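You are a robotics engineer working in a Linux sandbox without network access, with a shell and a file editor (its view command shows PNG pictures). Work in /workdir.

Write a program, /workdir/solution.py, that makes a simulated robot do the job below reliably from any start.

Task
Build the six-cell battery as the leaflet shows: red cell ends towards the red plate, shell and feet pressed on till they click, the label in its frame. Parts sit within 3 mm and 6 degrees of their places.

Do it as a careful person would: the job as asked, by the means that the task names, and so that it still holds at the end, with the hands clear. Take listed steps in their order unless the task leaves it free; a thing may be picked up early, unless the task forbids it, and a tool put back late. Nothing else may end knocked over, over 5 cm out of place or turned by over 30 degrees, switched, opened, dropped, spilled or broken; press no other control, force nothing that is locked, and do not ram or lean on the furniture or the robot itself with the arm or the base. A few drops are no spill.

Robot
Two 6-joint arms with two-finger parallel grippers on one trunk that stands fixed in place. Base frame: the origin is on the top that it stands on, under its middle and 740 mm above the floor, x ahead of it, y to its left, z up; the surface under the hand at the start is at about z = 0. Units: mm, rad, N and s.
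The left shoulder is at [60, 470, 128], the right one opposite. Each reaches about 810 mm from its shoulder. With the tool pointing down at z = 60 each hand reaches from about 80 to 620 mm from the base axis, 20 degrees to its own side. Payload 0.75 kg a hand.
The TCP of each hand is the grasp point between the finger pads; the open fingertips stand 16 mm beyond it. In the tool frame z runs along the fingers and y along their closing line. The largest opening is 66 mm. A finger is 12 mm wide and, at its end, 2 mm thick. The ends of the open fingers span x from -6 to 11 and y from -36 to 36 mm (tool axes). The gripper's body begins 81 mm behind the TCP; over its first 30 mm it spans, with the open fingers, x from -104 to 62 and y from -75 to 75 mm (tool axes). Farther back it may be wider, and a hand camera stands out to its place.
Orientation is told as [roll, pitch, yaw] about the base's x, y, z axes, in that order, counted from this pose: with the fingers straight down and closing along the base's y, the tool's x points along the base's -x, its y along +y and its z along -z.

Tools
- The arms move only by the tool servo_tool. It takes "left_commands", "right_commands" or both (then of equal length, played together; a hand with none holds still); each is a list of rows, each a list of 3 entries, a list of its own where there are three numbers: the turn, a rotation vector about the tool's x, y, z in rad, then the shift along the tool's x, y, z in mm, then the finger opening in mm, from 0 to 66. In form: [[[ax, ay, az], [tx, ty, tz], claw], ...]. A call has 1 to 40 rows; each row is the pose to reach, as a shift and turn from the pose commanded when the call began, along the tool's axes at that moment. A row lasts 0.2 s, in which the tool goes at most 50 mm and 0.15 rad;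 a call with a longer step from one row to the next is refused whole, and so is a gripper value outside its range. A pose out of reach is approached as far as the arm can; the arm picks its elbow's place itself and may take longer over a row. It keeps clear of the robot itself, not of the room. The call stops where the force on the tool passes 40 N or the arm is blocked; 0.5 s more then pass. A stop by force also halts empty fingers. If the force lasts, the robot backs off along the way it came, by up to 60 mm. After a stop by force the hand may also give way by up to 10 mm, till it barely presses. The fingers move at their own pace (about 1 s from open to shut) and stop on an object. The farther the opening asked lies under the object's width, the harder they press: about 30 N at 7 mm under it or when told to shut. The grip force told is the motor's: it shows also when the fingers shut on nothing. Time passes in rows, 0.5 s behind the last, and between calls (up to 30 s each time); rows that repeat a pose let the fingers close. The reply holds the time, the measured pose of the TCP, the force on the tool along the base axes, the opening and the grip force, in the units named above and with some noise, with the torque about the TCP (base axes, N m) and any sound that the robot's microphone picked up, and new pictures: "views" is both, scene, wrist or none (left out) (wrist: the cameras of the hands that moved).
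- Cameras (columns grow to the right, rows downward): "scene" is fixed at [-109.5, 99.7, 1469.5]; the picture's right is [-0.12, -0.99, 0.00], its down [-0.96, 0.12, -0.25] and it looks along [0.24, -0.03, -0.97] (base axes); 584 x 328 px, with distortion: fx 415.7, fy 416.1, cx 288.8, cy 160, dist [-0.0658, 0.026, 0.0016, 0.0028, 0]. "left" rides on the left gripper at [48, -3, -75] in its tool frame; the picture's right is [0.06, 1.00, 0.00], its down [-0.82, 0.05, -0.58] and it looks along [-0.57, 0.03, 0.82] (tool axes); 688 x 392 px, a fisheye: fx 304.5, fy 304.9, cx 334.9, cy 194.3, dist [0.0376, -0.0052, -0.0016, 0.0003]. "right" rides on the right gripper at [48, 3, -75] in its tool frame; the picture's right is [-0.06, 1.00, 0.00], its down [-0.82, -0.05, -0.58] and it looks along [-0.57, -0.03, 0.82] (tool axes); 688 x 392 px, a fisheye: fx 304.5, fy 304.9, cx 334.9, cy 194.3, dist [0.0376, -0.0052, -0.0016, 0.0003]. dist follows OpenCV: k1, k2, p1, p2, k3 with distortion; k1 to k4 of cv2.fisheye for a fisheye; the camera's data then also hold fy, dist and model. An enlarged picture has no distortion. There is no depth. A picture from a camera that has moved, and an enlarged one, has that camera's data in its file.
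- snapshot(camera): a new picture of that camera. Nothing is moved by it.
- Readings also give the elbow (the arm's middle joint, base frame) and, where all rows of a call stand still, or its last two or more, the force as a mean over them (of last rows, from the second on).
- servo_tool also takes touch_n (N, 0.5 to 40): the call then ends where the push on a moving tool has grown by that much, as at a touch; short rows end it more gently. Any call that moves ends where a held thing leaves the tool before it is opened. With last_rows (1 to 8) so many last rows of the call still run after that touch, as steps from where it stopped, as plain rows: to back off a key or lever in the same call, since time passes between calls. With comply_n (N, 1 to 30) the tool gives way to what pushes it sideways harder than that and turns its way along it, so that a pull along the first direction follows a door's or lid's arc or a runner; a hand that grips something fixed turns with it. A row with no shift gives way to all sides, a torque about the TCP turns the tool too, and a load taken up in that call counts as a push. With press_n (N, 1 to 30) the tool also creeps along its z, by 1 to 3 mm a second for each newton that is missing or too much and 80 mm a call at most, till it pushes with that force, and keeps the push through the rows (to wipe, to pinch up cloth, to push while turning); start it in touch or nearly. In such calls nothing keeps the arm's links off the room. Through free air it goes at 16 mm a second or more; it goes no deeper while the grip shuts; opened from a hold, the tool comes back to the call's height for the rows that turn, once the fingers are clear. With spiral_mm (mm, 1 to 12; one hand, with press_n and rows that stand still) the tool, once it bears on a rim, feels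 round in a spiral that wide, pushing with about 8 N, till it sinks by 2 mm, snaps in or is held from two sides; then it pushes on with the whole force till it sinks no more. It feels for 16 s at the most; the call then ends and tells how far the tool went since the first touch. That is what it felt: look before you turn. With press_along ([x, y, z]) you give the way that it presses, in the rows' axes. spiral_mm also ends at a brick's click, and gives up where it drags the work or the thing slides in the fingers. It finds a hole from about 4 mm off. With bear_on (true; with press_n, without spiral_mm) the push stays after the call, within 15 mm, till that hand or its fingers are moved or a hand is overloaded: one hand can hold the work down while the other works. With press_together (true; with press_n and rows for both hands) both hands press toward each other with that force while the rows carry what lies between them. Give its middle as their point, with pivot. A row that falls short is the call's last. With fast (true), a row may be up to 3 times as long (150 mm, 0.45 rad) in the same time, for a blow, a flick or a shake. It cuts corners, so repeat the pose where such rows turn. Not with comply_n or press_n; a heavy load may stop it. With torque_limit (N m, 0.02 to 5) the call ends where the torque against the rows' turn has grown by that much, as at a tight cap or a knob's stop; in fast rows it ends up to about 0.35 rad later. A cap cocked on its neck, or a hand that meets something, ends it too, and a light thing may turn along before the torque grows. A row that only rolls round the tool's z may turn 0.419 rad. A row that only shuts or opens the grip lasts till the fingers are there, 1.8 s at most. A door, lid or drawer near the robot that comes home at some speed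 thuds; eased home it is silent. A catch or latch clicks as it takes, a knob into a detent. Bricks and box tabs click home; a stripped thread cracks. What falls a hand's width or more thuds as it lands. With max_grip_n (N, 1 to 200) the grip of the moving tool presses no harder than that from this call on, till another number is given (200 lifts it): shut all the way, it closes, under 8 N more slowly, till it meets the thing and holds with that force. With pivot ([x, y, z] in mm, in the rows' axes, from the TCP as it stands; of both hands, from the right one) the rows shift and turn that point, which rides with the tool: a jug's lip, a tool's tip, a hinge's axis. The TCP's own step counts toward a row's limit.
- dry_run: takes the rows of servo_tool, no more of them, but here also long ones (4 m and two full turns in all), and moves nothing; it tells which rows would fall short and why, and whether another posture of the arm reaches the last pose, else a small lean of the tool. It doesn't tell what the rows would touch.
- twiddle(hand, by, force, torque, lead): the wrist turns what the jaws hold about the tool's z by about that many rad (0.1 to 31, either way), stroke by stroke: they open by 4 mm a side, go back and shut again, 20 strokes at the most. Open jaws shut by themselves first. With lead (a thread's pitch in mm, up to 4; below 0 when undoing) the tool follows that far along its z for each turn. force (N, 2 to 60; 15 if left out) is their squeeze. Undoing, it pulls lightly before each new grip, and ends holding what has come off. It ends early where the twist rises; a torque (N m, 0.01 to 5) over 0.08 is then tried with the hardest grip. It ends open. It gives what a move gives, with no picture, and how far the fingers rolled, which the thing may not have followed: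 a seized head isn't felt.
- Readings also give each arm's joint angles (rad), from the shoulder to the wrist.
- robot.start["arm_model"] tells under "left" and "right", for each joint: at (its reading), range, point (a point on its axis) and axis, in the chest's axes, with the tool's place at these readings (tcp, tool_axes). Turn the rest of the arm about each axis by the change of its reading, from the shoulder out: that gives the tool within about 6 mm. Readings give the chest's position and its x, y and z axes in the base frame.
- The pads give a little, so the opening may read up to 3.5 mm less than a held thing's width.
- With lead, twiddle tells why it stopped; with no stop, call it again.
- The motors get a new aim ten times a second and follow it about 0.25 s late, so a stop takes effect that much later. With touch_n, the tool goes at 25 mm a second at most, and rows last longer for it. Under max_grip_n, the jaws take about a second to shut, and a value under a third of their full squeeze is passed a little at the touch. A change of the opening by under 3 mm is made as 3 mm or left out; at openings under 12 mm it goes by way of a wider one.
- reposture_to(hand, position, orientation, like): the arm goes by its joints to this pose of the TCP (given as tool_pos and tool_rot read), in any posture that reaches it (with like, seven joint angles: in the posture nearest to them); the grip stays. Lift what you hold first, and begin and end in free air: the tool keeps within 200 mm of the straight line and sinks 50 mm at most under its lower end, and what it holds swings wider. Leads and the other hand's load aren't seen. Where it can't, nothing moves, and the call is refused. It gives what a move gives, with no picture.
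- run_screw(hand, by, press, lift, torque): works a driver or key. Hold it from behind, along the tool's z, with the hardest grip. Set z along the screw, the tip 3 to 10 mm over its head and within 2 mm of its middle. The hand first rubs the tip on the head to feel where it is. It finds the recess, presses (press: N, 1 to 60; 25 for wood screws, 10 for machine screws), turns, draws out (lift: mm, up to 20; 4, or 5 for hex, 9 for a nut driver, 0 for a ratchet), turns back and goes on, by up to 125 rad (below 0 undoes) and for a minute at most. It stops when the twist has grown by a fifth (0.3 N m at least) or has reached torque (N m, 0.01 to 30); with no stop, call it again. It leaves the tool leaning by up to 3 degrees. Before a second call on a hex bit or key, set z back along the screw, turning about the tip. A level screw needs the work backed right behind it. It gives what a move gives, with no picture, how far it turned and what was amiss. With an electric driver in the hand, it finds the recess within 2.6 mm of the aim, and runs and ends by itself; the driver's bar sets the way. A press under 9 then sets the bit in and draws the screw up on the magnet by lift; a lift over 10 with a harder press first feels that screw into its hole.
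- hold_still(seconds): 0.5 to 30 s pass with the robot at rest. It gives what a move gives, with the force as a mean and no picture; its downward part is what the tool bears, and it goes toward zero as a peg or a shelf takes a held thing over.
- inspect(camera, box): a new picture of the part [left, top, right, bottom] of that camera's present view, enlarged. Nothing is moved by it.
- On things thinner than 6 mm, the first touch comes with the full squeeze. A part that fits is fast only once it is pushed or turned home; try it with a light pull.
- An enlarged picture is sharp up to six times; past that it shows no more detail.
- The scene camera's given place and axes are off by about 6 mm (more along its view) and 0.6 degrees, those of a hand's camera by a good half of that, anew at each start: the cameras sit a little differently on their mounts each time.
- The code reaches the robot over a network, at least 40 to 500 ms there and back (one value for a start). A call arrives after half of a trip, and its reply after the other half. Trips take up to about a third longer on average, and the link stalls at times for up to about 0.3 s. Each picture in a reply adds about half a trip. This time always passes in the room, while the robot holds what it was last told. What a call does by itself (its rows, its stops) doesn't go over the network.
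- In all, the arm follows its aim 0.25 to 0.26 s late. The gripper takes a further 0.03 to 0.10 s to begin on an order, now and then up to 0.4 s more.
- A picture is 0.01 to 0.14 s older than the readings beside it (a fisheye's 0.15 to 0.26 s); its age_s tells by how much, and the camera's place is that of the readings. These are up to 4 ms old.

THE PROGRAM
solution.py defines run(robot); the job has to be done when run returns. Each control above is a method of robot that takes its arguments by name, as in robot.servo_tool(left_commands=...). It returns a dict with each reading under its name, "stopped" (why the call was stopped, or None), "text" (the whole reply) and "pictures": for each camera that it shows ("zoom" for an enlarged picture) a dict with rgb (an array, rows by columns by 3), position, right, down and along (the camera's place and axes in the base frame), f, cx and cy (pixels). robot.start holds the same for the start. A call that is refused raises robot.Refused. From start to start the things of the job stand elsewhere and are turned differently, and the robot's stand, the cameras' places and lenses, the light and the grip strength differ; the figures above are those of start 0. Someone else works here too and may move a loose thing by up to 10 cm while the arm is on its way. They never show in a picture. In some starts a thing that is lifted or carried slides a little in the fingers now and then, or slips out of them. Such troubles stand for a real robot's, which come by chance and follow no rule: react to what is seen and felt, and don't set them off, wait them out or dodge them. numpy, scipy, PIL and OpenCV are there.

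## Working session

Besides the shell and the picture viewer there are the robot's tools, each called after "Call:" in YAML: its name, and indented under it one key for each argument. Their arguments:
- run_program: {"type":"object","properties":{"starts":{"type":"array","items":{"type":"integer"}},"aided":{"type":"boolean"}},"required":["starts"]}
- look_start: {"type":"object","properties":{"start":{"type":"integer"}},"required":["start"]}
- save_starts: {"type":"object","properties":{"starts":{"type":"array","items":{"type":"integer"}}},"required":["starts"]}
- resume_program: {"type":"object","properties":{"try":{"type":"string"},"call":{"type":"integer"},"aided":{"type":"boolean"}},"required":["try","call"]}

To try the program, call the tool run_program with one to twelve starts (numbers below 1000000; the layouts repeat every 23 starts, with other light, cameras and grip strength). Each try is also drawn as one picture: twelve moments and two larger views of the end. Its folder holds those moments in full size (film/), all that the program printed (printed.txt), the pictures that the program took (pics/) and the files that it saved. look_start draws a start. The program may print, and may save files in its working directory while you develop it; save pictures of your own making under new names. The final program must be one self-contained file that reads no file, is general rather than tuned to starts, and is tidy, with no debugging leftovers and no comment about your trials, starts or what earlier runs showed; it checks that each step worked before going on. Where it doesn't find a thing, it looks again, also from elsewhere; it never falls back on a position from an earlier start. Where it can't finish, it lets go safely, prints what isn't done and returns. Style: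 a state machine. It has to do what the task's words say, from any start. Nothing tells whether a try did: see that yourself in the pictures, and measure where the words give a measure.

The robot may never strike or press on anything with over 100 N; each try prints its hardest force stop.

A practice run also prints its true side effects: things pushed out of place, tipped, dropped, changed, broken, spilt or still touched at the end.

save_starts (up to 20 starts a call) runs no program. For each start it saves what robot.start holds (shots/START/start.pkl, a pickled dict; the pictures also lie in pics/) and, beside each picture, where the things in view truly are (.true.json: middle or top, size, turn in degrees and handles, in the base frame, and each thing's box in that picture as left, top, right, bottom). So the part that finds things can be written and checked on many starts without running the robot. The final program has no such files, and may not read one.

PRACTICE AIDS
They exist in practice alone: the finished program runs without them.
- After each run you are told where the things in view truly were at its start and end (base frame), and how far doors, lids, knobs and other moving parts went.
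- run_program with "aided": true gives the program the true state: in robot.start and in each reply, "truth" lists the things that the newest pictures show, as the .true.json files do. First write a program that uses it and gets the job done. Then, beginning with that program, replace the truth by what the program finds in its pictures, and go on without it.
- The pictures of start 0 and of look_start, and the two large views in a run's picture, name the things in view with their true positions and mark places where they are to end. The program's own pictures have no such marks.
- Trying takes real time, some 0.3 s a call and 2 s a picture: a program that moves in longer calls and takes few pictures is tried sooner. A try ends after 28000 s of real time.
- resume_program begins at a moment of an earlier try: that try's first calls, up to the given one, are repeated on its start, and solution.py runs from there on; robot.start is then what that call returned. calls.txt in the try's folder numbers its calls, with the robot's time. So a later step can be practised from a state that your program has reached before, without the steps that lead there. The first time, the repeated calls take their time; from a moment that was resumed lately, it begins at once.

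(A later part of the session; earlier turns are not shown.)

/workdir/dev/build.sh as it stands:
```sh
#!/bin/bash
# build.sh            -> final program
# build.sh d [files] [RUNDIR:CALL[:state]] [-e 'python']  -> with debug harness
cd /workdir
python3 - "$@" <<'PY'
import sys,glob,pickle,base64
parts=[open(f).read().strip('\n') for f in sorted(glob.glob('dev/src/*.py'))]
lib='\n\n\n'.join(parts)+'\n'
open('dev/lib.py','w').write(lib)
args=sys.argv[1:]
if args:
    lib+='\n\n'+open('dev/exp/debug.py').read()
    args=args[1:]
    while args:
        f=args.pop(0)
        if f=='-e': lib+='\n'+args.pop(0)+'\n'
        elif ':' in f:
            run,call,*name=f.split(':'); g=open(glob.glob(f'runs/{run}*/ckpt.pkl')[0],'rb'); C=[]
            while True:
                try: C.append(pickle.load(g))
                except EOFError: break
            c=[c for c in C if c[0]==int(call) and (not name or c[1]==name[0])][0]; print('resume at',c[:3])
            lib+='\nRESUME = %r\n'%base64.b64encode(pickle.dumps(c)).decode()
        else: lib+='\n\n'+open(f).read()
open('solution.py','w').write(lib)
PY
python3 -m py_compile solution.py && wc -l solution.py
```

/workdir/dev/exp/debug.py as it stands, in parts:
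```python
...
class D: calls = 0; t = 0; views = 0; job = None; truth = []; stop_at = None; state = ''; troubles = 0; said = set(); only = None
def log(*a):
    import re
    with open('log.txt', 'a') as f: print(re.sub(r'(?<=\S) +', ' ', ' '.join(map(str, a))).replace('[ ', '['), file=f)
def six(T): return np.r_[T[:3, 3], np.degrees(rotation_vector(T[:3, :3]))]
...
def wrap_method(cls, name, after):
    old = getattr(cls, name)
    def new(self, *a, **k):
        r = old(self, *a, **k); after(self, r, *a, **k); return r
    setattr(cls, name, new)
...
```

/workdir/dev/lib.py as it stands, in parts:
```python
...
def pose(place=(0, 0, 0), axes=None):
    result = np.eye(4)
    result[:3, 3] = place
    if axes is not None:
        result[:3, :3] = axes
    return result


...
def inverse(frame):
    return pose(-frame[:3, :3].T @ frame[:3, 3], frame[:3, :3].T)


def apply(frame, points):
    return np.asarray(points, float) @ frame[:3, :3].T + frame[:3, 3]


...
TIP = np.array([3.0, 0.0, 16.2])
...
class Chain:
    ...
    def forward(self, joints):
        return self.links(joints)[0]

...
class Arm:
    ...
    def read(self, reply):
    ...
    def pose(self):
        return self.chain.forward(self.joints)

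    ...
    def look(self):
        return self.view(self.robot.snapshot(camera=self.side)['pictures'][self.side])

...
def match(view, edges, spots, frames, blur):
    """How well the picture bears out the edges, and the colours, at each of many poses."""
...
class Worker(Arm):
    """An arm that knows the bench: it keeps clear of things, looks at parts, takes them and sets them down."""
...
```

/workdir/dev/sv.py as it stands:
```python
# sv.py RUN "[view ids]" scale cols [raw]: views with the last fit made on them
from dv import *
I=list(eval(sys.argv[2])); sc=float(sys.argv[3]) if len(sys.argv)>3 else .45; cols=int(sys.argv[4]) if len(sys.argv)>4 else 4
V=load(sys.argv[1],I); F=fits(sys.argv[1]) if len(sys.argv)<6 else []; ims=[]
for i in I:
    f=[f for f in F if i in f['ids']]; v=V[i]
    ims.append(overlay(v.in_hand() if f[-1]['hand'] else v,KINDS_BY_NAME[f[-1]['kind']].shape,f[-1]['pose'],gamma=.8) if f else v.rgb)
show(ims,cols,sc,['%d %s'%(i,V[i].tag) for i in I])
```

```bash
cd /workdir; grep -n "" runs/038_start70/log.txt | sed -n '4,8p'| cut -c1-200; awk '/fetch board/{f=1} f' runs/038_start70/log.txt | grep -v "^    grip\|parts label" | sed -n 1,100p | cut -c1-165
```

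```text
4:    jig [277.2 -100.2 0. ] -90.28 views [7, 9] fingers [2, 2] med 0.13 rms 0.21
5:#50 t81 cpu3 survey 
6:    parts label 1.10 (359 -38), black plate 0.93 (381 167) T, red plate 1.01 (381 214), connector 0.96 (234 -453), cell 1.05 (175 233), cell 1.10 (336 70), cell 1.06 (245 370), cell 1.01 (377 395), 
7:#71 t114 cpu20 refine 
8:    jig [277.8 -100.3 0. ] -90.2 views [10, 15] fingers [2, 2] med 0.15 rms 0.29
#382 t764 cpu55 fetch board [-30. 22.2]
    plan right 0.2 at [286.2 -572.2 12.9] hold [14. 0. 2.5] lean 0.00 roll 0.00 
    fit locate v[94] 0.94 (0.49 0.91) moved [-1.4 0.2 0.9 0.2 -0.3 -0. ] vs truth [1. -0.6 -1.2] tilt 0
    plan right 0.2 at [286. -573.6 13.8] hold [14. 0. 2.5] lean 0.00 roll 0.00 
    fit fetch v[94, 95] 0.76 (0.36 0.83) moved [0. 0.4 0.8 0.4 -0.8 0. ] each ['0.85', '0.68'] vs truth [0.7 -0.6 -0.5] tilt 0
    settle r [-0.3 0.9 -1.5 0.2 0.3 -0. ] #391
    settle r [-0.4 0.5 -0.4 0. -0. -0.1] #395
#397 t790 cpu57 insert board [-30. 22.2]
    fit measure_load v[96] 0.79 (0.44 0.70) moved [0.3 0. -0.2 -0.1 -0. -0.2]
    fit measure_load v[96] 0.79 (0.44 0.70) moved [0.3 0. -0.2 -0.1 -0.1 -0.2]
    settle r [-0.5 0.5 0.2 -0.1 -0. 0.2] #406
    descend [-0.2 -0.3 -1.2] F [1.5 3.1 0.2] #410
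#412 t817 cpu58 check board [-30. 22.2]
    fit check v[97, 98] 0.82 (0.40 0.84) moved [0.4 -0.2 -1.1 -1.3 0.4 -0.1] each ['0.83', '0.81'] vs truth [3.9 -0.7 -1.1] tilt 0
#417 t827 cpu59 press board [-30. 22.2]
    settle r [-0.1 -0.6 1.4 -0.2 0.1 -0. ] #421
    descend [-0.2 -0.4 -0.2] F [-2.2 -4.1 0.1] #424
#425 t849 cpu60 fetch connector [70. 22.2]
    plan right 1.5 at [234.3 -453.2 11.3] hold [8. 0. 2.5] lean 0.00 roll 0.00 
    fit locate v[99] 1.24 (0.75 1.00) moved [-0.9 -1.2 0.7 -3.9 8. -0.2] vs truth [0.6 0.5 0. ] tilt 12
    plan right 3.0 at [235.6 -452.5 12. ] hold [0. 0. 3.7] lean 0.30 roll 0.00 
    fit fetch v[99, 100] 1.10 (0.61 1.00) moved [-0.2 0.1 1.1 -0.3 -0.1 0.2] each ['1.16', '1.06'] vs truth [0.6 0.3 1.1] tilt 12
    settle r [0.7 -0.4 -0.3 -0.1 -0.1 -0.2] #436
    settle r [0.1 0.8 0. 0.1 0.1 0.1] #440
#442 t884 cpu62 insert connector [70. 22.2]
    fit measure_load v[101] 1.03 (0.71 0.65) moved [-0. 0.1 -1. -0. -0.3 -0.1]
    fit measure_load v[101] 1.04 (0.71 0.65) moved [0. 0.1 -1.1 -0. -0.6 -0.1]
    settle r [-0. 0.3 1. -0.1 -0. -0. ] #446
    descend [0.8 0.4 0.6] F [-0.4 2.8 9. ] #458
#460 t920 cpu63 check connector [70. 22.2]
    fit check v[102, 103] 1.07 (0.61 1.00) moved [0.9 0.5 2.2 5.2 -4. -0.7] each ['1.13', '1.10'] vs truth [1.2 0.5 -0.8] tilt 1
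#465 t926 cpu64 press connector [70. 22.2]
    settle r [0.1 -0.1 0.4 0. 0. -0.1] #468
    descend [0.8 0.5 0.5] F [-1.8 -3.1 6.5] #474
    settle r [0.7 0.2 0.2 0.3 -0.2 0.2] #477
    descend [0.8 -0.9 -0. ] F [-1.1 -1.3 7.7] #483
    push 8 [0.7 -1. -0.2] F [3.4 3.9 12.6] #484
    push 12 [1. -1.8 -0.3] F [2.6 2.6 20.4] #485
    push 16 [1.3 -2.6 -0.3] F [1.3 1.9 22.7] #486
    push 20 [1.5 -3.5 -0.4] F [4.1 3.9 30.5] #487
    settle r [0.1 -0.5 -0.1 -0.1 -0.1 -0.1] #491
    descend [0.7 0.6 0.3] F [0.6 1.8 5.8] #496
    push 8 [0.4 0.1 -0.6] F [4.1 7.6 13. ] #497
    push 12 [0.5 0.2 -0.7] F [4.4 6.9 20.1] #498
    push 16 [0.6 0.3 -0.8] F [4.7 8. 22.1] #499
    push 20 [0.7 0.4 -0.8] F [4.4 6.9 29.1] #500
#501 t980 cpu64 fetch cell [70. 7.]
    plan right 0.5 at [116.1 -133.1 10.2] hold [0. 0. -3.] lean 0.00 roll 0.00 
    fit locate v[104] 1.19 (0.70 1.00) moved [0.9 -0.5 -2.1 0.1 -5.4 -1. ] vs truth [2.3 1.8 -0.9] tilt 0
    plan right 0.5 at [116.3 -132.2 8.1] hold [0. 0. -3.] lean 0.00 roll 0.00 
    fit fetch v[104, 105] 1.12 (0.63 0.99) moved [-0.1 -0.7 0.7 0. 0.7 1. ] each ['1.15', '1.11'] vs truth [3. 1.8 -0.2] tilt 0
    settle r [0.6 -0.1 0.4 0.1 -0. 0.4] #510
    settle r [0.5 -0.1 -0.3 -0.1 -0.2 0.2] #512
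#514 t1004 cpu66 insert cell [70. 7.]
    fit measure_load v[106] 1.16 (0.66 0.99) moved [0.1 0.1 -0.2 -0. 0.6 -0. ]
    fit measure_load v[106] 1.16 (0.67 0.99) moved [0. 0.1 0.9 -0. 3.5 -0.1]
    settle r [-0.8 0. 0.1 -0. 0.3 0.4] #519
    descend [0.2 -0.2 0.2] F [1.7 1.8 -0.1] #523
    descend [0.3 0.6 0.2] F [1.1 2. -0.2] #526
#528 t1033 cpu67 check cell [70. 7.]
    fit check v[107, 108] 1.07 (0.57 1.00) moved [-0.6 0.6 0.5 0. 1.3 0. ] each ['1.01', '1.14'] vs truth [3.1 0.4 0.5] tilt 11
#533 t1040 cpu68 press cell [70. 7.]
    settle r [-0.4 0.5 -0.2 0.1 0. 0.1] #536
    descend [-0.3 0.2 -0.4] F [-0.9 -1.9 0.4] #539
#540 t1053 cpu68 fetch cell [70. -15.]
    plan right 4.9 at [337. 70.3 11.7] hold [0. 0. -2.4] lean 0.15 roll 0.20 
    fit locate v[109] 1.15 (0.66 1.00) moved [-1.5 2.7 0.6 0. 1.9 0.3] vs truth [4.6 0.4 -2.8] tilt 12
    plan right 5.2 at [336.6 73.4 12.2] hold [0. 0. -2.4] lean 0.15 roll 0.20 
    fit fetch v[109, 110] 1.12 (0.64 0.98) moved [0.9 -1.2 1.7 0. -1.9 -0.6] each ['1.17', '1.10'] vs truth [5. -1.1 -1.1] tilt 12
    settle r [-0.1 -0.5 0.2 -0.1 -0.1 0.2] #551
    settle r [-0.3 -1.3 -0.7 -0.1 0.2 0.1] #556
#558 t1093 cpu71 insert cell [70. -15.]
    fit measure_load v[111] 1.08 (0.63 0.92) moved [0.4 -0.1 0.8 0. -1.3 -0.1]
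    fit measure_load v[111] 1.09 (0.63 0.92) moved [0.4 -0.1 0.9 0. -1.3 -0.1]
    settle r [0.4 0.4 0.5 0.1 0. -0.1] #564
    descend [-0.8 -1. 0.5] F [-0.5 2.8 0. ] #566
    descend [-0.3 0.2 -0. ] F [-2. -4.5 -1.4] #569
#571 t1118 cpu72 check cell [70. -15.]
    fit check v[112, 113] 1.03 (0.60 0.86) moved [0. 0.2 0.5 0. -1.5 -0.6] each ['0.99', '1.07'] vs truth [2.7 0.8 0.5] tilt 11
#576 t1124 cpu73 press cell [70. -15.]
    settle r [0. -0.7 1.6 -0.2 0. 0.1] #579
    descend [-0.1 -0.1 -0.4] F [-0.7 -1.1 -0.4] #583
#584 t1146 cpu73 fetch cell [0. 7.]
    plan left 9.9 at [16.6 115.9 12. ] hold [-7. 0.5 -2.4] lean 0.25 roll 0.00 
    fit locate v[114] 1.12 (0.63 1.00) moved [1.9 -0.1 -1.7 0. 2.6 -0.6] vs truth [4.1 -1.1 1.3] tilt 0
    plan left 8.3 at [17.1 115.9 10.3] hold [7. 0.4 -1.8] lean 0.36 roll 0.00 
    fit fetch v[114, 115] 1.10 (0.60 1.00) moved [0. -0. -0.3 -0. -1.3 0.4] each ['1.11', '1.08'] vs truth [4.1 -1.1 1. ] tilt 0
    settle l [0.4 0.4 -0.3 0.1 0. -0.1] #595
    settle l [-0. -0.8 0.1 -0.2 -0. 0.1] #600
#602 t1190 cpu77 insert cell [0. 7.]
    fit measure_load v[116] 1.15 (0.67 0.97) moved [0.1 0. 0. -0. 1. 0.2]
    fit measure_load v[116] 1.15 (0.67 0.97) moved [0.1 0. 0.1 -0. 1. 0.3]
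    settle l [-0.7 -0.6 0.2 -0. 0.1 -0.2] #606
    descend [-0.9 1.4 -1.5] F [-2.8 6.1 -2.1] #610
    descend [0.5 -0.2 -3.5] F [1.5 -4.7 1.1] #615
#617 t1221 cpu79 check cell [0. 7.]
    fit check v[117, 118] 0.21 (0.15 0.16) moved [-1. 4.1 0.7 -0. -1. 2.3] each ['0.25', '0.22'] vs truth [7.8 10.7 -16.3] tilt 18
  !! Trouble('the cell is not seen in its seat') <- check
#622 t1227 cpu80 recover cell [0. 7.]
#622 t1227 cpu80 search cell [0. 7.]
```

```bash
cd /workdir/dev; ./build.sh >/dev/null; python3 sv.py 038_start70 "[97,112,113,116,117,118,119,120]" 0.5 4
```

```text
(no output)
```

View /workdir/pics/m.png

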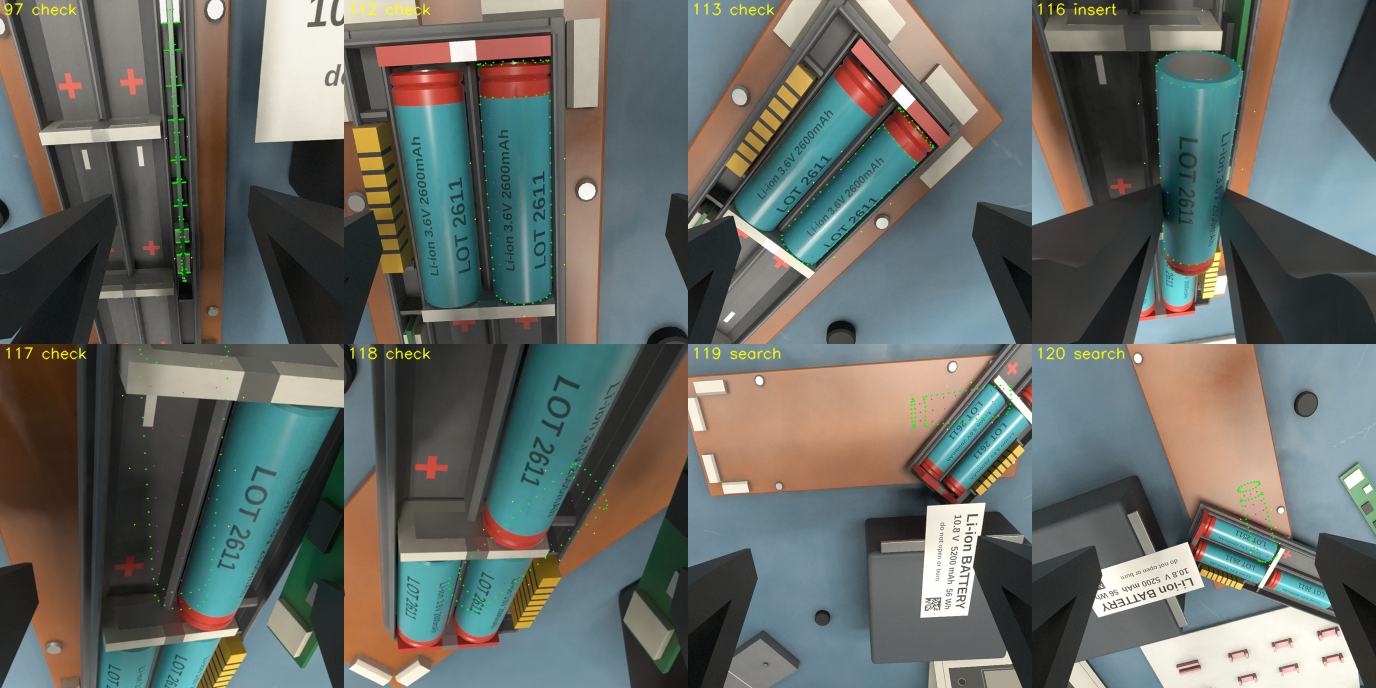

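```bash
cd /workdir; sed -n '/^#602/,/^#622/p' runs/038_start70/log.txt | cut -c1-150; sed -n 603,623p runs/038_start70/calls.txt | tr '\n' ';'; cat dev/debug.py 2>/dev/null | head -120; ls dev | head -100 | tr '\n' ' '
```

```text
#602 t1190 cpu77 insert cell [0. 7.]
    fit measure_load v[116] 1.15 (0.67 0.97) moved [0.1 0. 0. -0. 1. 0.2]
    fit measure_load v[116] 1.15 (0.67 0.97) moved [0.1 0. 0.1 -0. 1. 0.3]
    settle l [-0.7 -0.6 0.2 -0. 0.1 -0.2] #606
    descend [-0.9 1.4 -1.5] F [-2.8 6.1 -2.1] #610
    descend [0.5 -0.2 -3.5] F [1.5 -4.7 1.1] #615
    grip l 20.8 -> 21.1
#617 t1221 cpu79 check cell [0. 7.]
    fit check v[117, 118] 0.21 (0.15 0.16) moved [-1. 4.1 0.7 -0. -1. 2.3] each ['0.25', '0.22'] vs truth [7.8 10.7 -16.3] tilt 18
  !! Trouble('the cell is not seen in its seat') <- check
#622 t1227 cpu80 recover cell [0. 7.]
603 1199.9 s servo_tool;604 1200.0 s inspect;605 1202.1 s servo_tool;606 1203.3 s servo_tool;607 1204.7 s servo_tool;608 1206.1 s servo_tool;609 1207.5 s servo_tool;610 1208.9 s servo_tool;611 1210.5 s servo_tool;612 1212.3 s servo_tool;613 1214.0 s servo_tool;614 1215.6 s servo_tool;615 1217.4 s servo_tool;616 1218.8 s servo_tool;617 1220.8 s servo_tool;618 1222.6 s servo_tool;619 1222.7 s inspect;620 1225.6 s servo_tool;621 1226.6 s servo_tool;622 1226.7 s inspect;623 1232.4 s servo_tool;base0.py build.sh cam0.py dv.py e1.py e2.py e3.py e4.py e5.py exp kin0.py layouts.pkl lib.py mont.py obs10.pkl rep.py src src_v023 src_v024 src_v027 src_v034 src_v037 sub.py sv.py t1.py t10.py t11.py t12.py t13.py t14.py t15.py t16.py t17.py t18.py t19.py t2.py t20.py t21.py t22.py t23.py t24.py t25.py t3.py t30.py t31.py t32.py t33.py t34.py t35.py t36.py t37.py t38.py t39.py t4.py t40.py t41.py t5.py t50.py t51.py t52.py t53.py t54.py t55.py t6.py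 t60.py t61.py t62.py t63.py t64.py t65.py t66.py t67.py t68.py t69.py t7.py t70.py t71.py t72.py t73.py t8.py t80.py t81.py t82.py t83.py t9.py 
```

```bash
cd /workdir; cat > dev/t84.py <<'E'
import re,glob,collections,numpy as np
R=collections.defaultdict(list)
for f in sorted(glob.glob('/workdir/runs/03[3-9]*/log.txt')+glob.glob('/workdir/runs/04*/log.txt')):
    L=open(f).read().split('\n'); st=''; last=None
    for l in L:
        if l.startswith('#'): st=l.split(' ',3)[3]; last=None
        m=re.match(r'\s+descend \[(\S+) (\S+) (\S+) ?\]',l)
        if m: last=float(m[3])
        m=re.match(r'\s+grip (.) (\S+) -> (\S+)',l)
        if m and st.startswith('insert cell') and last is not None:
            R[m[1],'far' if '7.]' in st else 'near'].append((last,f.split('/')[3],st[12:],float(m[2])-float(m[3]))); last=None
for k,v in sorted(R.items()):
    z=np.array([a[0] for a in v]); print(k,len(v),np.percentile(z,[0,5,25,50,75,100]).round(1)); print('   ',[a for a in sorted(v)[:6]])
E
python3 dev/t84.py | cut -c1-420
```

```text
('l', 'far') 48 [-3.8 -3.1 -1.5 -0.8 -0.2  1.5]
    [(-3.8, '034_start34', '[0. 7.]', 0.09999999999999787), (-3.5, '038_start70', '[0. 7.]', -0.3000000000000007), (-3.1, '038_start67', '[-70. 7.]', 0.1999999999999993), (-3.0, '034_start35', '[-70. 7.]', 0.10000000000000142), (-2.9, '037_start50', '[-70. 7.]', 0.20000000000000284), (-2.8, '036_start43', '[70. 7.]', -0.09999999999999787)]
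('l', 'near') 51 [-3.9 -2.6 -1.2 -0.6 -0.   0.7]
    [(-3.9, '038_start68', '[0. -15.]', 0.0), (-3.0, '038_start47', '[70. -15.]', 0.1999999999999993), (-2.8, '037_start44', '[70. -15.]', 0.0), (-2.5, '034_start35', '[0. -15.]', 1.6000000000000014), (-2.5, '038_start40', '[-70. -15.]', -0.1999999999999993), (-2.4, '036_start38', '[-70. -15.]', 0.0)]
('r', 'far') 20 [-2.7 -1.8 -1.5 -0.8  0.1  0.6]
    [(-2.7, '036_start37', '[0. 7.]', 0.09999999999999787), (-1.7, '034_start49', '[70. 7.]', 0.10000000000000142), (-1.6, '038_start44', '[70. 7.]', 0.0), (-1.5, '034_start36', '[70. 7.]', -0.1999999999999993), (-1.5, '036_start37', '[70. 7.]', 0.09999999999999787), (-1.5, '038_start67', '[70. 7.]', 0.1999999999999993)]
('r', 'near') 16 [-1.7 -1.6 -1.1 -1.  -0.3  0.7]
    [(-1.7, '036_start41', '[70. -15.]', -0.10000000000000142), (-1.6, '034_start30', '[70. -15.]', 0.1999999999999993), (-1.2, '036_start42', '[70. -15.]', -0.09999999999999787), (-1.2, '038_start45', '[70. -15.]', 0.0), (-1.1, '036_start37', '[70. -15.]', 0.09999999999999787), (-1.1, '038_start67', '[-70. -15.]', -0.10000000000000142)]
```

```bash
cd /workdir; cat dev/build.sh; ls dev/exp; ./dev/build.sh d >/dev/null; diff solution.py dev/lib.py | grep '^<' | cut -c3-220
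```

```text
#!/bin/bash
# build.sh            -> final program
# build.sh d [files] [RUNDIR:CALL[:state]] [-e 'python']  -> with debug harness
cd /workdir
python3 - "$@" <<'PY'
import sys,glob,pickle,base64
parts=[open(f).read().strip('\n') for f in sorted(glob.glob('dev/src/*.py'))]
lib='\n\n\n'.join(parts)+'\n'
open('dev/lib.py','w').write(lib)
args=sys.argv[1:]
if args:
    lib+='\n\n'+open('dev/exp/debug.py').read()
    args=args[1:]
    while args:
        f=args.pop(0)
        if f=='-e': lib+='\n'+args.pop(0)+'\n'
        elif ':' in f:
            run,call,*name=f.split(':'); g=open(glob.glob(f'runs/{run}*/ckpt.pkl')[0],'rb'); C=[]
            while True:
                try: C.append(pickle.load(g))
                except EOFError: break
            c=[c for c in C if c[0]==int(call) and (not name or c[1]==name[0])][0]; print('resume at',c[:3])
            lib+='\nRESUME = %r\n'%base64.b64encode(pickle.dumps(c)).decode()
        else: lib+='\n\n'+open(f).read()
open('solution.py','w').write(lib)
PY
python3 -m py_compile solution.py && wc -l solution.py
common.py
debug.py
e1.py
e10.py
e11.py
e2.py
e3.py
e4.py
e5.py
e6.py
e7.py
e8.py
e9.py


import pickle as _pickle, sys as _sys, time as _time, zlib as _zlib, base64 as _b64, io as _io, traceback as _tb
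np.set_printoptions(precision=1, suppress=True, linewidth=200)
class D: calls = 0; t = 0; views = 0; job = None; truth = []; stop_at = None; state = ''; troubles = 0; said = set(); only = None
def log(*a):
    import re
    with open('log.txt', 'a') as f: print(re.sub(r'(?<=\S) +', ' ', ' '.join(map(str, a))).replace('[ ', '['), file=f)
def six(T): return np.r_[T[:3, 3], np.degrees(rotation_vector(T[:3, :3]))]
class Spy:
    def __init__(s, robot): s.r = robot; s.start = robot.start; s.Refused = robot.Refused
    def __getattr__(s, name):
        def call(**k):
            D.calls += 1
            r = getattr(s.r, name)(**k); D.t = r.get('t', D.t)
            if r.get('truth'): D.truth = r['truth']
            extra = [l for l in r['text'].split('\n') if not l.startswith(('t:', 'left_', 'right_', 'chest')) and 'picture' not in l and 'truth' not in l and 'joints allow' not in l and l.strip() not in ('', 'taken')]
            extra = [l for l in extra if not l.startswith(('stops so far', 'hardest press')) or l not in D.said]; D.said.update(extra)
            if extra and name != 'inspect': log('      #%d %s: %s' % (D.calls, name, ' | '.join(extra)[:260]))
            return r
        return call
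def keep(view, tag):
    d = {k: v for k, v in view.__dict__.items() if k not in ('arm', 'maps', 'lens')}
    d.update(side=view.arm.side, tag=tag, t=D.t, rgb=cv2.imencode('.jpg', view.rgb, [cv2.IMWRITE_JPEG_QUALITY, 97, cv2.IMWRITE_JPEG_SAMPLING_FACTOR, cv2.IMWRITE_JPEG_SAMPLING_FACTOR_444])[1], truth=D.truth, jig=D.job.c
    with open('views.pkl', 'ab') as f: _pickle.dump(d, f)
def wrap_method(cls, name, after):
    old = getattr(cls, name)
    def new(self, *a, **k):
        r = old(self, *a, **k); after(self, r, *a, **k); return r
    setattr(cls, name, new)
def _view(self, v, *a):
    v.id = D.views; D.views += 1; keep(v, D.state)
wrap_method(Arm, 'view', _view)
KIND_OF = {id(k.shape): k for k in (BLACK_PLATE, WHITE_PLATE, RED_PLATE, BOARD, CONNECTOR, CELL, SHELL, FOOT, LABEL)}
def truth_of(kind, place):
    word = {'upper shell': 'upper', 'board': 'protection'}.get(kind.name, kind.name.split()[0])
    T = [t for t in D.truth if word in t['name']]
    return min(T, key=lambda t: np.linalg.norm(place - t['centre'])) if T else None
def note_fit(fit, caller):
    kind = KIND_OF.get(id(fit.shape))
    if kind is None and fit.views and caller in ('measure_hold', 'measure_end', 'smooth_label'):
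        log('    flap %s v%d %.2f (%.2f %.2f)' % (caller, fit.views[0].id, fit.score, fit.lines, fit.colours), six(inverse(fit.guess) @ fit.pose))
    if kind is None or not fit.views: return log('    fit', caller, 'no view') if kind else None
    hand = np.allclose(fit.views[0].tool, np.eye(4))
    with open('fits.pkl', 'ab') as f: _pickle.dump(dict(kind=kind.name, ids=[v.id for v in fit.views], pose=fit.pose, guess=fit.guess, hand=hand, caller=caller, score=fit.score, spread=fit.spread), f)
    t = None if hand else truth_of(kind, fit.pose[:3, 3])
    log('    fit %s v%s %.2f (%.2f %.2f)' % (caller, [v.id for v in fit.views], fit.score, fit.lines, fit.colours), 'moved', six(inverse(fit.guess) @ fit.pose),
        *(['each', ['%.2f' % rating(fit.shape, v, fit.pose) for v in fit.views]] if len(fit.views) > 1 else []),
        *(['vs truth', fit.pose[:3, 3] - t['centre'], 'tilt', t['tilt']] if t else []))
_run = Fit.run
def run_fit(self, *a, **k):
    _run(self, *a, **k); caller = _sys._getframe(1).f_code.co_name
    if caller == '<genexpr>' and _sys._getframe(2).f_code.co_name in ('measure_hold', 'measure_load'): caller = _sys._getframe(2).f_code.co_name
    if caller not in ('find', '<genexpr>', 'locate', '<listcomp>'): note_fit(self, caller)
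    return self
Fit.run = run_fit
_locate = locate
def locate(*a, **k):
    fit = _locate(*a, **k); note_fit(fit, 'locate'); return fit
wrap_method(Arm, 'settle', lambda s, r, T, *a, **k: log('    settle', s.side[0], six(pose((s.pose - T)[:3, 3], s.pose[:3, :3] @ T[:3, :3].T)), '#%d' % D.calls))
wrap_method(Arm, 'descend', lambda s, r, T, *a, **k: log('    descend', (s.pose - T)[:3, 3], 'F', s.force, '#%d' % D.calls))
wrap_method(Arm, 'push', lambda s, r, T, F, *a, **k: log('    push %.0f' % F, (s.pose - T)[:3, 3], 'F', s.force, '#%d' % D.calls))
wrap_method(Arm, 'grip', lambda s, r, w, *a: log('    grip', s.side[0], round(w, 1), '->', s.width) if w < 66 else None)
def _plan(s, p, *a):
    log('    plan %s %.1f at' % (p.arm.side, p.cost), s.part.place, 'hold', apply(p.hold, TIP), 'lean %.2f roll %.2f' % (np.arccos(min(1, abs(p.hold[2, 2]))), np.arccos(min(1, p.turn[2, 2]))), 'relay' if p.goal is None
wrap_method(Job, 'plan', _plan)
class _P(_pickle.Pickler):
    def persistent_id(s, o):
        if isinstance(o, Spy): return 'robot'
        if isinstance(o, Kind): return 'kind:' + o.name
        if isinstance(o, type) and o.__module__ == Job.__module__: return 'class:' + o.__name__
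    def reducer_override(s, o):
        if isinstance(o, View):
            d = dict(o.__dict__, maps={}, rgb=np.zeros(o.rgb.shape, np.uint8)); return object.__new__, (View,), d
        return NotImplemented
def checkpoint(job, name):
    f = _io.BytesIO(); _P(f).dump(job)
    with open('ckpt.pkl', 'ab') as g: _pickle.dump((D.calls, name, D.views, _zlib.compress(f.getvalue())), g)
def restore(robot, blob):
    class U(_pickle.Unpickler):
        def persistent_load(s, i):
            return robot if i == 'robot' else globals()[i[6:]] if i.startswith('class') else next(k for k in KIND_OF.values() if k.name == i[5:])
    return U(_io.BytesIO(_zlib.decompress(blob))).load()
STATES = [n for n in 'find_jig survey refine choose search fetch relay hand_over insert check feel press click take_label bring_label lay_label smooth_label recover accept finish'.split() if hasattr(Job, n)]
def _state(name):
    old = getattr(Job, name)
    def new(self):
        D.state = name
        if name not in ('choose', 'accept'):
            log('#%d t%.0f cpu%.0f %s %s' % (D.calls, D.t, _time.process_time(), name, '' if self.seat is None else '%s %s' % (self.seat.kind.name, self.seat.pose[:2, 3])))
        checkpoint(self, name)
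        if D.stop_at and D.stop_at(self, name): raise SystemExit
        try: r = old(self)
        except Exception as e:
            log('  !!', repr(e), '<-', ' '.join(f.name for f in _tb.extract_tb(e.__traceback__) if f.name != 'new')); raise
        if name in ('find_jig', 'refine'):
            c = self.calibration; m = c.residuals(c.values)[0] * 0.4
            log('    jig', c.jig[:3, 3], np.degrees(yaw_of(c.jig)).round(2), 'views', [len(c.sightings[a]) for a in self.arms], 'fingers', [len(c.tips[a]) for a in self.arms], 'med %.2f rms %.2f' % (np.median(abs(m)), 
        if name in ('survey', 'search'):
            log('    parts', ', '.join('%s %.2f (%d %d)%s' % (p.kind.name, p.score, *p.place[:2], ' T' * bool(p.toppled)) for p in self.bench.parts if p.seat is None), '| leaflet', 'leaflet' in self.bench.fixtures)
        return r
    new.__name__ = name
    setattr(Job, name, new)
for _n in STATES: _state(_n)
RESUME = None
def begin(robot):
    robot = Spy(robot)
    if RESUME is None:
        D.job = Job(robot); return D.job, D.job.find_jig
    D.calls, name, D.views, blob = _pickle.loads(_b64.b64decode(RESUME))
    D.job = restore(robot, blob); return D.job, getattr(D.job, name)
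def run(robot):
    job, state = begin(robot)
    job.run(state)
    print('calls', D.calls, 't', D.t, 'cpu %.0f' % _time.process_time())
```

```bash
cd /workdir; cat > dev/exp/e12.py <<'E'
def _f(s,r,path,*a,**k):
    if D.state=='insert':
        G=D.job.goal; t=inverse(G)@s.pose@(s.in_hand); w=inverse(G)@s.chain.forward(path[-1])@s.in_hand
        log('      follow #%d'%D.calls,'is',six(t),'want',w[:3,3],'tip',apply(inverse(D.job.bench.jig)@s.pose,TIP),'F',s.force,'w',s.width)
wrap_method(Arm,'follow',_f)
_lg=Worker.let_go
def lg(s,by):
    s.look(); _lg(s,by); s.look(); log('   after let go',apply(inverse(D.job.bench.jig)@s.pose,TIP),s.force,s.width)
Worker.let_go=lg
_rise=Worker.rise
def rs(s,h):
    for k in range(3): _rise(s,h/3); s.look()
Worker.rise=rs
D.stop_at=lambda j,n:n=='check'
E
dev/build.sh d dev/exp/e12.py 038_start70:602:insert
```

```text
resume at (602, 'insert', 116)
2389 solution.py
```

Call:
resume_program:
  try: "038_start70"
  call: 602
  aided: true

```text
start 70: the program ran to its end; ended at 1221 s after 20 calls; force stops 0; side effects: none; picture: runs/039_start70/film.png
truly, at the start (base frame, mm): round cell middle [172.0, 233.0, 13.0], turned -17.0 degrees; round cell middle [332.0, 72.0, 15.0], turned -22.0 degrees; round cell middle [374.0, 398.0, 9.0], turned 14.0 degrees; round cell middle [114.0, -134.0, 9.0], turned 109.0 degrees; round cell middle [240.0, 370.0, 9.0], turned -80.0 degrees; round cell middle [13.0, 117.0, 9.0], turned 143.0 degrees; black contact plate middle [377.0, 165.0, 15.0], turned -90.0 degrees; white contact plate middle [377.0, 265.0, 15.0], turned -90.0 degrees; white contact plate middle [377.0, 115.0, 15.0], turned -90.0 degrees; red contact plate middle [377.0, 215.0,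 15.0], turned -90.0 degrees; green protection board middle [285.0, -573.0, 15.0], turned -88.0 degrees; yellow connector middle [235.0, -453.0, 12.0], turned -29.0 degrees; rating label middle [357.0, -39.0, 75.0], turned -90.0 degrees; upper shell middle [550.0, -291.0, 10.0], turned -56.0 degrees; rubber foot middle [206.0, -103.0, 4.0], turned -110.0 degrees; rubber foot middle [449.0, -148.0, 4.0], turned -127.0 degrees
truly, at the end (base frame, mm): round cell middle [172.0, 233.0, 13.0], turned -17.0 degrees; round cell middle [260.0, -170.0, 19.0], turned -91.0 degrees; round cell middle [374.0, 398.0, 9.0], turned 14.0 degrees; round cell middle [282.0, -169.0, 19.0], turned -91.0 degrees; round cell middle [282.0, -99.0, 19.0], turned -90.0 degrees; black contact plate middle [271.0, 6.0, 19.0], turned -90.0 degrees; white contact plate middle [271.0, -64.0, 19.0], turned 91.0 degrees; white contact plate middle [271.0, -135.0, 19.0], turned -90.0 degrees; red contact plate middle [271.0, -205.0, 19.0], turned -90.0 degrees; green protection board middle [297.0, -69.0, 19.0], turned -90.0 degrees; yellow connector middle [298.0, -169.0, 19.0], turned 90.0 degrees; rating label middle [357.0, -39.0, 75.0], turned -90.0 degrees; upper shell middle [550.0, -291.0, 10.0], turned -56.0 degrees; rubber foot middle [206.0, -103.0, 4.0], turned -110.0 degrees; rubber foot middle [449.0, -148.0, 4.0], turned -127.0 degrees; lower shell middle [276.0, -100.0, 15.0], turned -90.0 degrees
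```

```bash
cd /workdir; cat runs/039_start70/log.txt | cut -c1-200
```

```text
#602 t0 cpu1 insert cell [0. 7.]
      follow #603 is [-0.8 0.8 30.7 -0.1 0.4 -0.1] want [-0. -0. 32.] tip [5.7 8.1 47.8] F [-1.8 6.3 -1.7] w 16.8
    fit measure_load v[116] 1.13 (0.64 0.97) moved [0.2 0. -0.1 -0. 0.8 0.2]
    fit measure_load v[116] 1.13 (0.64 0.99) moved [0.8 0.3 -1.6 -0. -1.8 -0.3]
      follow #605 is [2.1 -0.3 24.7 -0. -7.6 0.3] want [1.5 -0. 24. ] tip [8.6 7. 43. ] F [0.6 -2.4 -1.8] w 16.8
    settle l [-0.3 -0.6 0.7 -0.2 0. 0.3] #605
      follow #606 is [0.5 -0.2 20.1 -0.2 -7.4 0.1] want [1.5 -0. 21.7] tip [7. 7.1 38.4] F [-1.1 2.7 -1.2] w 16.8
      follow #607 is [1.4 0.3 16.7 0. -7.4 -0.1] want [1.5 -0. 17.1] tip [7.8 7.6 35. ] F [1.6 -4.6 0.7] w 16.8
      follow #608 is [1.4 0.3 16.7 0. -7.4 -0.1] want [1.5 -0. 15.5] tip [7.8 7.6 35. ] F [-0.1 0. -0.9] w 16.8
      follow #609 is [2.1 -0.1 12.6 -0. -7.6 -0.1] want [1.5 -0. 11.4] tip [8.6 7.2 30.9] F [-0.1 2.3 0.5] w 16.8
    descend [-0.1 -0.6 -2.9] F [-0.1 2.3 0.5] #609
      follow #610 is [-2. -0. 13.6 0. -7.6 0.1] want [-2. -0. 15.5] tip [4.5 7.3 31.9] F [3.4 -8.1 -1.1] w 16.8
      follow #611 is [-0.6 -0.7 12.8 -0.2 -0.3 0.2] want [-1.2 -0. 11.5] tip [5.7 6.6 30.2] F [-3. 8.7 -2.2] w 16.8
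      follow #612 is [-0.6 -0.4 9.4 -0.1 -0.2 0.1] want [-0.6 -0. 9.8] tip [5.7 6.9 26.8] F [1.8 -5.2 1.5] w 16.8
      follow #613 is [-1.7 -0.4 6.7 -0.1 -0.1 0. ] want [-0.6 -0. 8.5] tip [4.6 6.9 24.1] F [0.1 -1. -0.6] w 16.8
    descend [-0.4 1.2 -1.8] F [0.1 -1. -0.6] #613
    grip l 20.8 -> 20.9
   after let go [4.7 5.7 24.1] [-0.9 0.4 -1. ] 20.9
      follow #617 is [-3. -2.3 15.2 -0.3 0.1 0.1] want [-1.6 -1.6 14.6] tip [3.3 5. 32.6] F [-1.7 4.2 -2.5] w 20.9
      follow #619 is [-3.4 -2.6 23.4 -0.5 0.1 0.2] want [-2.7 -2.3 23.1] tip [2.9 4.7 40.9] F [0.1 -1.8 -2.5] w 20.9
      follow #621 is [-4.1 -2.8 31.6 -0.5 0.1 0.3] want [-3.4 -2.1 31.8] tip [2.2 4.5 49. ] F [-1.3 1. -2.3] w 20.9
#622 t1221 cpu3 check cell [0. 7.]
```

```bash
cd /workdir; python3 - <<'E'
import re,glob,collections
C=collections.Counter()
for f in sorted(glob.glob('/workdir/runs/03[3-8]*/log.txt')):
    st=''; n=0
    for l in open(f):
        if l.startswith('#'):
            if st.startswith('press cell'): C[n]+=1
            st=l.split(' ',3)[3]; n=0
        if l.strip().startswith('push'): n+=1
print('pushes per cell press',sorted(C.items()))
E
for s in 44 47 67; do echo == $s; grep -n -B9 -A1 '!!' runs/038_start$s/log.txt | grep -v "grip \|parts label" | cut -c1-160; done
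```

```text
pushes per cell press [(0, 132)]
== 44
34-    descend [-1.1 -0. 5.3] F [-3.3 7.2 7.9] #161
35-    fit measure_load v[50] 0.84 (0.54 0.63) moved [-0.6 0.3 0.6 0.1 3.3 -0.2]
36-    fit measure_load v[50] 0.85 (0.54 0.62) moved [-0.7 0.2 0.9 0.1 3.2 -0.1]
37-    settle l [-0.3 0.1 -0.2 0. 0.1 -0.3] #167
38-    descend [0.5 -0.6 5.7] F [-0.1 2.2 14.1] #173
39-    fit measure_load v[51] 0.87 (0.51 0.76) moved [1.5 -0. -0.1 0. -6.5 -0.1]
40-    fit measure_load v[51] 0.86 (0.49 0.73) moved [0.3 -0.1 0. 0.1 -1.1 -0. ]
41-    settle l [0.5 0. -0.4 -0. -0.1 -0. ] #180
42-    descend [-0.1 -0.5 4.6] F [-1. 0.5 13.9] #186
43:  !! Trouble('the black plate does not go into its seat') <- insert slot_in
44-#187 t344 cpu30 recover black plate [-105. -4.]
== 47
206-    descend [0.1 0.5 -0.4] F [0.2 1.2 0.6] #535
207-#536 t1094 cpu60 fetch cell [70. -15.]
208-    plan right 4.6 at [335.8 68.1 11.9] hold [0. 0. -2.4] lean 0.15 roll 0.20 
209-    fit locate v[109] 1.12 (0.63 1.00) moved [-1.9 2.7 2.2 -0. -0.4 -0.5] vs truth [2. -1.7 -1. ] tilt 12
210-    plan right 3.7 at [335. 71.3 14. ] hold [0. 0. -3.] lean 0.00 roll 0.20 
211-    fit fetch v[109, 110] 0.99 (0.50 1.00) moved [-0.3 1.2 -1.5 0. 1.7 0.9] each ['0.97', '1.03'] vs truth [2.2 -0.4 -2.4] tilt 12
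213-    settle r [-0.6 1. -1.2 -0. 0. 0.1] #545
214-    settle r [-0.9 -1.8 -3.4 -0.4 0.2 -0.3] #550
215:  !! Trouble('the fingers do not get round the cell') <- fetch take
216-#550 t1131 cpu64 recover cell [70. -15.]
--
227-#565 t1168 cpu68 insert cell [70. -15.]
228-    fit measure_load v[113] 1.11 (0.66 0.93) moved [-0.8 -0.2 1.5 -0. 1.3 0.4]
229-    fit measure_load v[113] 1.12 (0.67 0.93) moved [-0.8 -0.2 1.5 -0. 1.3 0.4]
230-    settle l [0.5 0. 1.2 -0.1 -0.1 0.1] #569
231-    descend [0.3 -1.6 -3.4] F [-1.4 6.1 0.3] #573
232-    descend [1.2 -0.7 -3. ] F [2. -3.4 1.9] #578
234-#580 t1196 cpu68 check cell [70. -15.]
235-    fit check v[114, 115] 0.78 (0.39 0.82) moved [-2.9 -0.2 -1.5 -0. -2.3 0. ] each ['0.73', '0.87'] vs truth [2.3 -2.8 -10.5] tilt 20
236:  !! Trouble('the cell lies askew') <- check
237-#585 t1201 cpu69 recover cell [70. -15.]
== 67
104-#277 t582 cpu43 fetch red plate [105. -4.]
105-    plan right 0.1 at [185.2 -30.2 6.9] hold [0. 0. 2.5] lean 0.00 roll 0.00 
106-    fit locate v[67] 1.18 (0.73 0.90) moved [-1.1 -1.1 -0.4 -0.7 0.4 -0.3] vs truth [-3.9 -2.1 -2.5] tilt 0
107-    plan right 0.1 at [184.1 -29.1 6.5] hold [0. 0. 2.5] lean 0.00 roll 0.00 
108-    fit fetch v[67, 68] 1.10 (0.64 0.95) moved [0.4 0.5 1.6 0.1 -1.1 0.5] each ['1.13', '1.09'] vs truth [-3.4 -2.5 -0.9] tilt 0
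110-    settle r [-0.1 0.3 -0.4 -0.1 -0.1 0.3] #286
111-    settle r [1.1 3. 3.4 0.5 -0.1 -0.1] #291
112:  !! Trouble('the fingers do not get round the red plate') <- fetch take
113-#291 t617 cpu44 recover red plate [105. -4.]
```

```bash
cd /workdir; sed -n '8,62p' runs/038_start44/log.txt | grep -v "grip \|parts label" | cut -c1-150; echo; sed -n '236,262p' runs/038_start47/log.txt | grep -v "grip \|parts label" | cut -c1-150; cd dev; ./build.sh >/dev/null; python3 sv.py 038_start47 "[113,114,115,116,117]" 0.4 5; cp ../pics/m.png ../pics/m2.png;  python3 sv.py 038_start44 "[46,47,48,49,50,51]" 0.4 6
```

```text
    jig [271.6 -103.8 0. ] -90.08 views [12, 15] fingers [2, 2] med 0.16 rms 0.36
#97 t199 cpu26 fetch black plate [-105. -4.]
    plan left 0.5 at [390.2 135.4 7.1] hold [11.5 -1. -0. ] lean 1.57 roll 0.00 
    fit locate v[44] 1.13 (0.66 0.97) moved [-2. 1.6 2. 0.8 -0.4 0.1] vs truth [-3.1 -5.6 -1. ] tilt 0
    plan left 0.2 at [386.9 131.4 14. ] hold [0. 0. 2.5] lean 0.00 roll 0.00 
    fit fetch v[44, 45] 0.92 (0.47 0.99) moved [-1.2 -1.3 3.7 -1. 0.8 0.4] each ['0.91', '1.02'] vs truth [-1.9 -4.3 2.7] tilt 0
    settle l [0.2 -0.6 1.3 -0. 0.1 -0.2] #105
    settle l [-0.3 -0.3 -0.2 -0. 0. -0. ] #107
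#109 t224 cpu28 insert black plate [-105. -4.]
    fit measure_load v[46] 0.89 (0.53 0.78) moved [-3.2 -0.1 -0.8 0.1 3.7 0.1]
    fit measure_load v[46] 0.92 (0.51 0.88) moved [0.6 0.2 -6.6 0. -1.3 0. ]
    settle l [0.2 0.2 0.2 0.2 -0.1 0.1] #115
    descend [-0.1 -2.1 8.5] F [-0.9 0.1 10.5] #120
    fit measure_load v[47] 0.82 (0.49 0.65) moved [0.1 0.1 0.2 0. 0.4 -0. ]
    fit measure_load v[47] 0.81 (0.48 0.73) moved [-5. -0.1 1.9 -0. -15.6 0. ]
    settle l [-0.4 0.1 0.5 0.1 0. -0. ] #126
    descend [-1.1 -1.3 4.6] F [-0.9 0.6 12.9] #134
    fit measure_load v[48] 0.76 (0.47 0.60) moved [-1.4 -0. 0.8 0. 2.1 0.1]
    fit measure_load v[48] 0.78 (0.46 0.68) moved [-5.3 -0. -1.9 -0. -15.5 0. ]
    settle l [0.1 -0.4 -0.1 -0.1 -0.1 0. ] #141
    descend [0.1 -1.1 5.8] F [-4.6 7.3 9. ] #147
    fit measure_load v[49] 0.83 (0.49 0.70) moved [1.1 0.1 -0.2 0. -3.6 0.1]
    fit measure_load v[49] 0.93 (0.54 0.80) moved [2.1 -0. 0. 0. -10.1 0.1]
    settle l [-0.1 -0.3 -1.4 -0. 0.2 0.1] #151
    descend [-1.1 -0. 5.3] F [-3.3 7.2 7.9] #161
    fit measure_load v[50] 0.84 (0.54 0.63) moved [-0.6 0.3 0.6 0.1 3.3 -0.2]
    fit measure_load v[50] 0.85 (0.54 0.62) moved [-0.7 0.2 0.9 0.1 3.2 -0.1]
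    settle l [-0.3 0.1 -0.2 0. 0.1 -0.3] #167
    descend [0.5 -0.6 5.7] F [-0.1 2.2 14.1] #173
    fit measure_load v[51] 0.87 (0.51 0.76) moved [1.5 -0. -0.1 0. -6.5 -0.1]
    fit measure_load v[51] 0.86 (0.49 0.73) moved [0.3 -0.1 0. 0.1 -1.1 -0. ]
    settle l [0.5 0. -0.4 -0. -0.1 -0. ] #180
    descend [-0.1 -0.5 4.6] F [-1. 0.5 13.9] #186
  !! Trouble('the black plate does not go into its seat') <- insert slot_in
#187 t344 cpu30 recover black plate [-105. -4.]
#188 t346 cpu30 relay black plate [-105. -4.]
    fit measure_load v[52] 0.84 (0.46 0.80) moved [0.3 -0.1 -1.7 0. -1.8 0.2]
    fit measure_load v[52] 0.89 (0.50 0.80) moved [1.7 -0. -4.2 0. -6.5 0.2]
    settle l [1.4 -0.8 -1.1 -0.1 -0.1 0.2] #192
    descend [1.5 -2.1 1.4] F [-0.1 1. 11.6] #200
#202 t372 cpu33 search black plate [-105. -4.]
    fit note_all v[53] 0.48 (0.51 -0.04) moved [0.5 0.9 0. -2.6 -1.2 0. ] vs truth [154.2 -30. 10. ] tilt 0
    fit note_all v[54] 0.42 (0.42 0.03) moved [0.5 0.4 0.6 -0.8 -2. -3.7] vs truth [154.2 -30.4 10.6] tilt 0
#208 t382 cpu37 fetch black plate [-105. -4.]
    plan right 0.1 at [111.5 27.7 9.7] hold [0. 0. 2.5] lean 0.00 roll 0.00 
    fit locate v[55] 0.88 (0.69 0.42) moved [2.1 0.9 -3.6 -1. -0.1 -0.1] vs truth [-1.6 -2.3 -2.9] tilt 0
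    plan right 0.1 at [112.4 29.7 6.1] hold [0. 0. 2.5] lean 0.00 roll 0.00 
    fit fetch v[55, 56] 1.02 (0.69 0.67) moved [0.1 0. -0.7 0.4 -0.7 -0.1] each ['0.91', '1.13'] vs truth [-1.6 -2.2 -3.6] tilt 0
    settle r [0.3 -0.5 -0.6 0.1 -0.1 0.2] #217
    settle r [-0.3 -0.6 -0. -0.1 0.1 -0. ] #221

  !! Trouble('the cell lies askew') <- check
#585 t1201 cpu69 recover cell [70. -15.]
#585 t1201 cpu69 fetch cell [70. -15.]
    plan right 26.9 at [261.3 -168.8 17.5] hold [0. 0. -3.] lean 0.00 roll 0.20 
    fit locate v[116] 0.86 (0.50 0.79) moved [-2.2 1.9 0.7 -0. 10.8 -1.1] vs truth [4.2 -0.6 -9.9] tilt 20
#589 t1218 cpu75 search cell [70. -15.]
    fit note_all v[117] 0.85 (0.49 0.79) moved [-3.6 0.6 -2. 0. 3.6 0. ] vs truth [3.1 -2.1 -11. ] tilt 20
    fit note_all v[117] 0.51 (0.52 0.03) moved [-2.4 -0.1 -1.2 0. 6.1 1.4] vs truth [2.7 71.6 -1.2] tilt 81
    fit note_all v[117] 0.53 (0.49 0.09) moved [-1.2 -0.9 0.5 -0. 1.2 0.3] vs truth [1.9 65.5 -8.5] tilt 20
    fit note_all v[117] 0.40 (0.31 0.20) moved [-1.1 0.7 1. 0. 2.2 0.8] vs truth [25.8 135.2 -8. ] tilt 20
    fit note_all v[117] 0.40 (0.33 0.16) moved [-1. 0.1 1. -0. 2.9 1.9] vs truth [3.3 135.3 -8. ] tilt 20
    fit note_all v[118] 0.74 (0.36 0.78) moved [-1.8 0.2 2.1 -0. 2.9 -0. ] vs truth [2.6 -3.9 -6.9] tilt 20
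    fit note_all v[118] 0.48 (0.38 0.21) moved [-1.6 0.3 1. 0. -0.9 -0.1] vs truth [3.1 70.8 1. ] tilt 81
    fit note_all v[118] 0.49 (0.43 0.13) moved [-1.7 -0.7 0.2 0. 0.8 0.2] vs truth [2.1 66. -8.8] tilt 20
    fit note_all v[118] 0.40 (0.34 0.13) moved [0.4 -1.2 0.3 -0. -1.9 -0.3] vs truth [23.9 133.8 -8.7] tilt 20
    fit note_all v[118] 0.46 (0.40 0.12) moved [-0.6 -0.8 -0.8 -0. -1.7 0. ] vs truth [2.4 134.9 -9.8] tilt 20
#595 t1230 cpu77 fetch cell [70. -15.]
    plan right 2.2 at [261.2 -165.8 32.4] hold [0. 0. -3.] lean 0.00 roll 0.20 
    fit locate v[119] 1.09 (0.64 0.96) moved [1.4 0.7 -1.6 -0.1 10. 1.2] vs truth [2.9 -1. 2.7] tilt 20
    plan right 3.7 at [261.9 -167. 30.7] hold [-14. 0. -3.] lean 0.00 roll 0.20 
    fit fetch v[119, 120] 0.91 (0.57 0.72) moved [0.6 -0.8 -2.8 -0. -1.8 0.1] each ['1.06', '0.81'] vs truth [2.1 -0.8 -0.2] tilt 20
    settle r [0.5 -0. 0.2 0.1 0.1 0. ] #603
    settle r [0.7 0.1 -0.3 0.1 0. -0.5] #606
#608 t1255 cpu79 insert cell [70. -15.]
```

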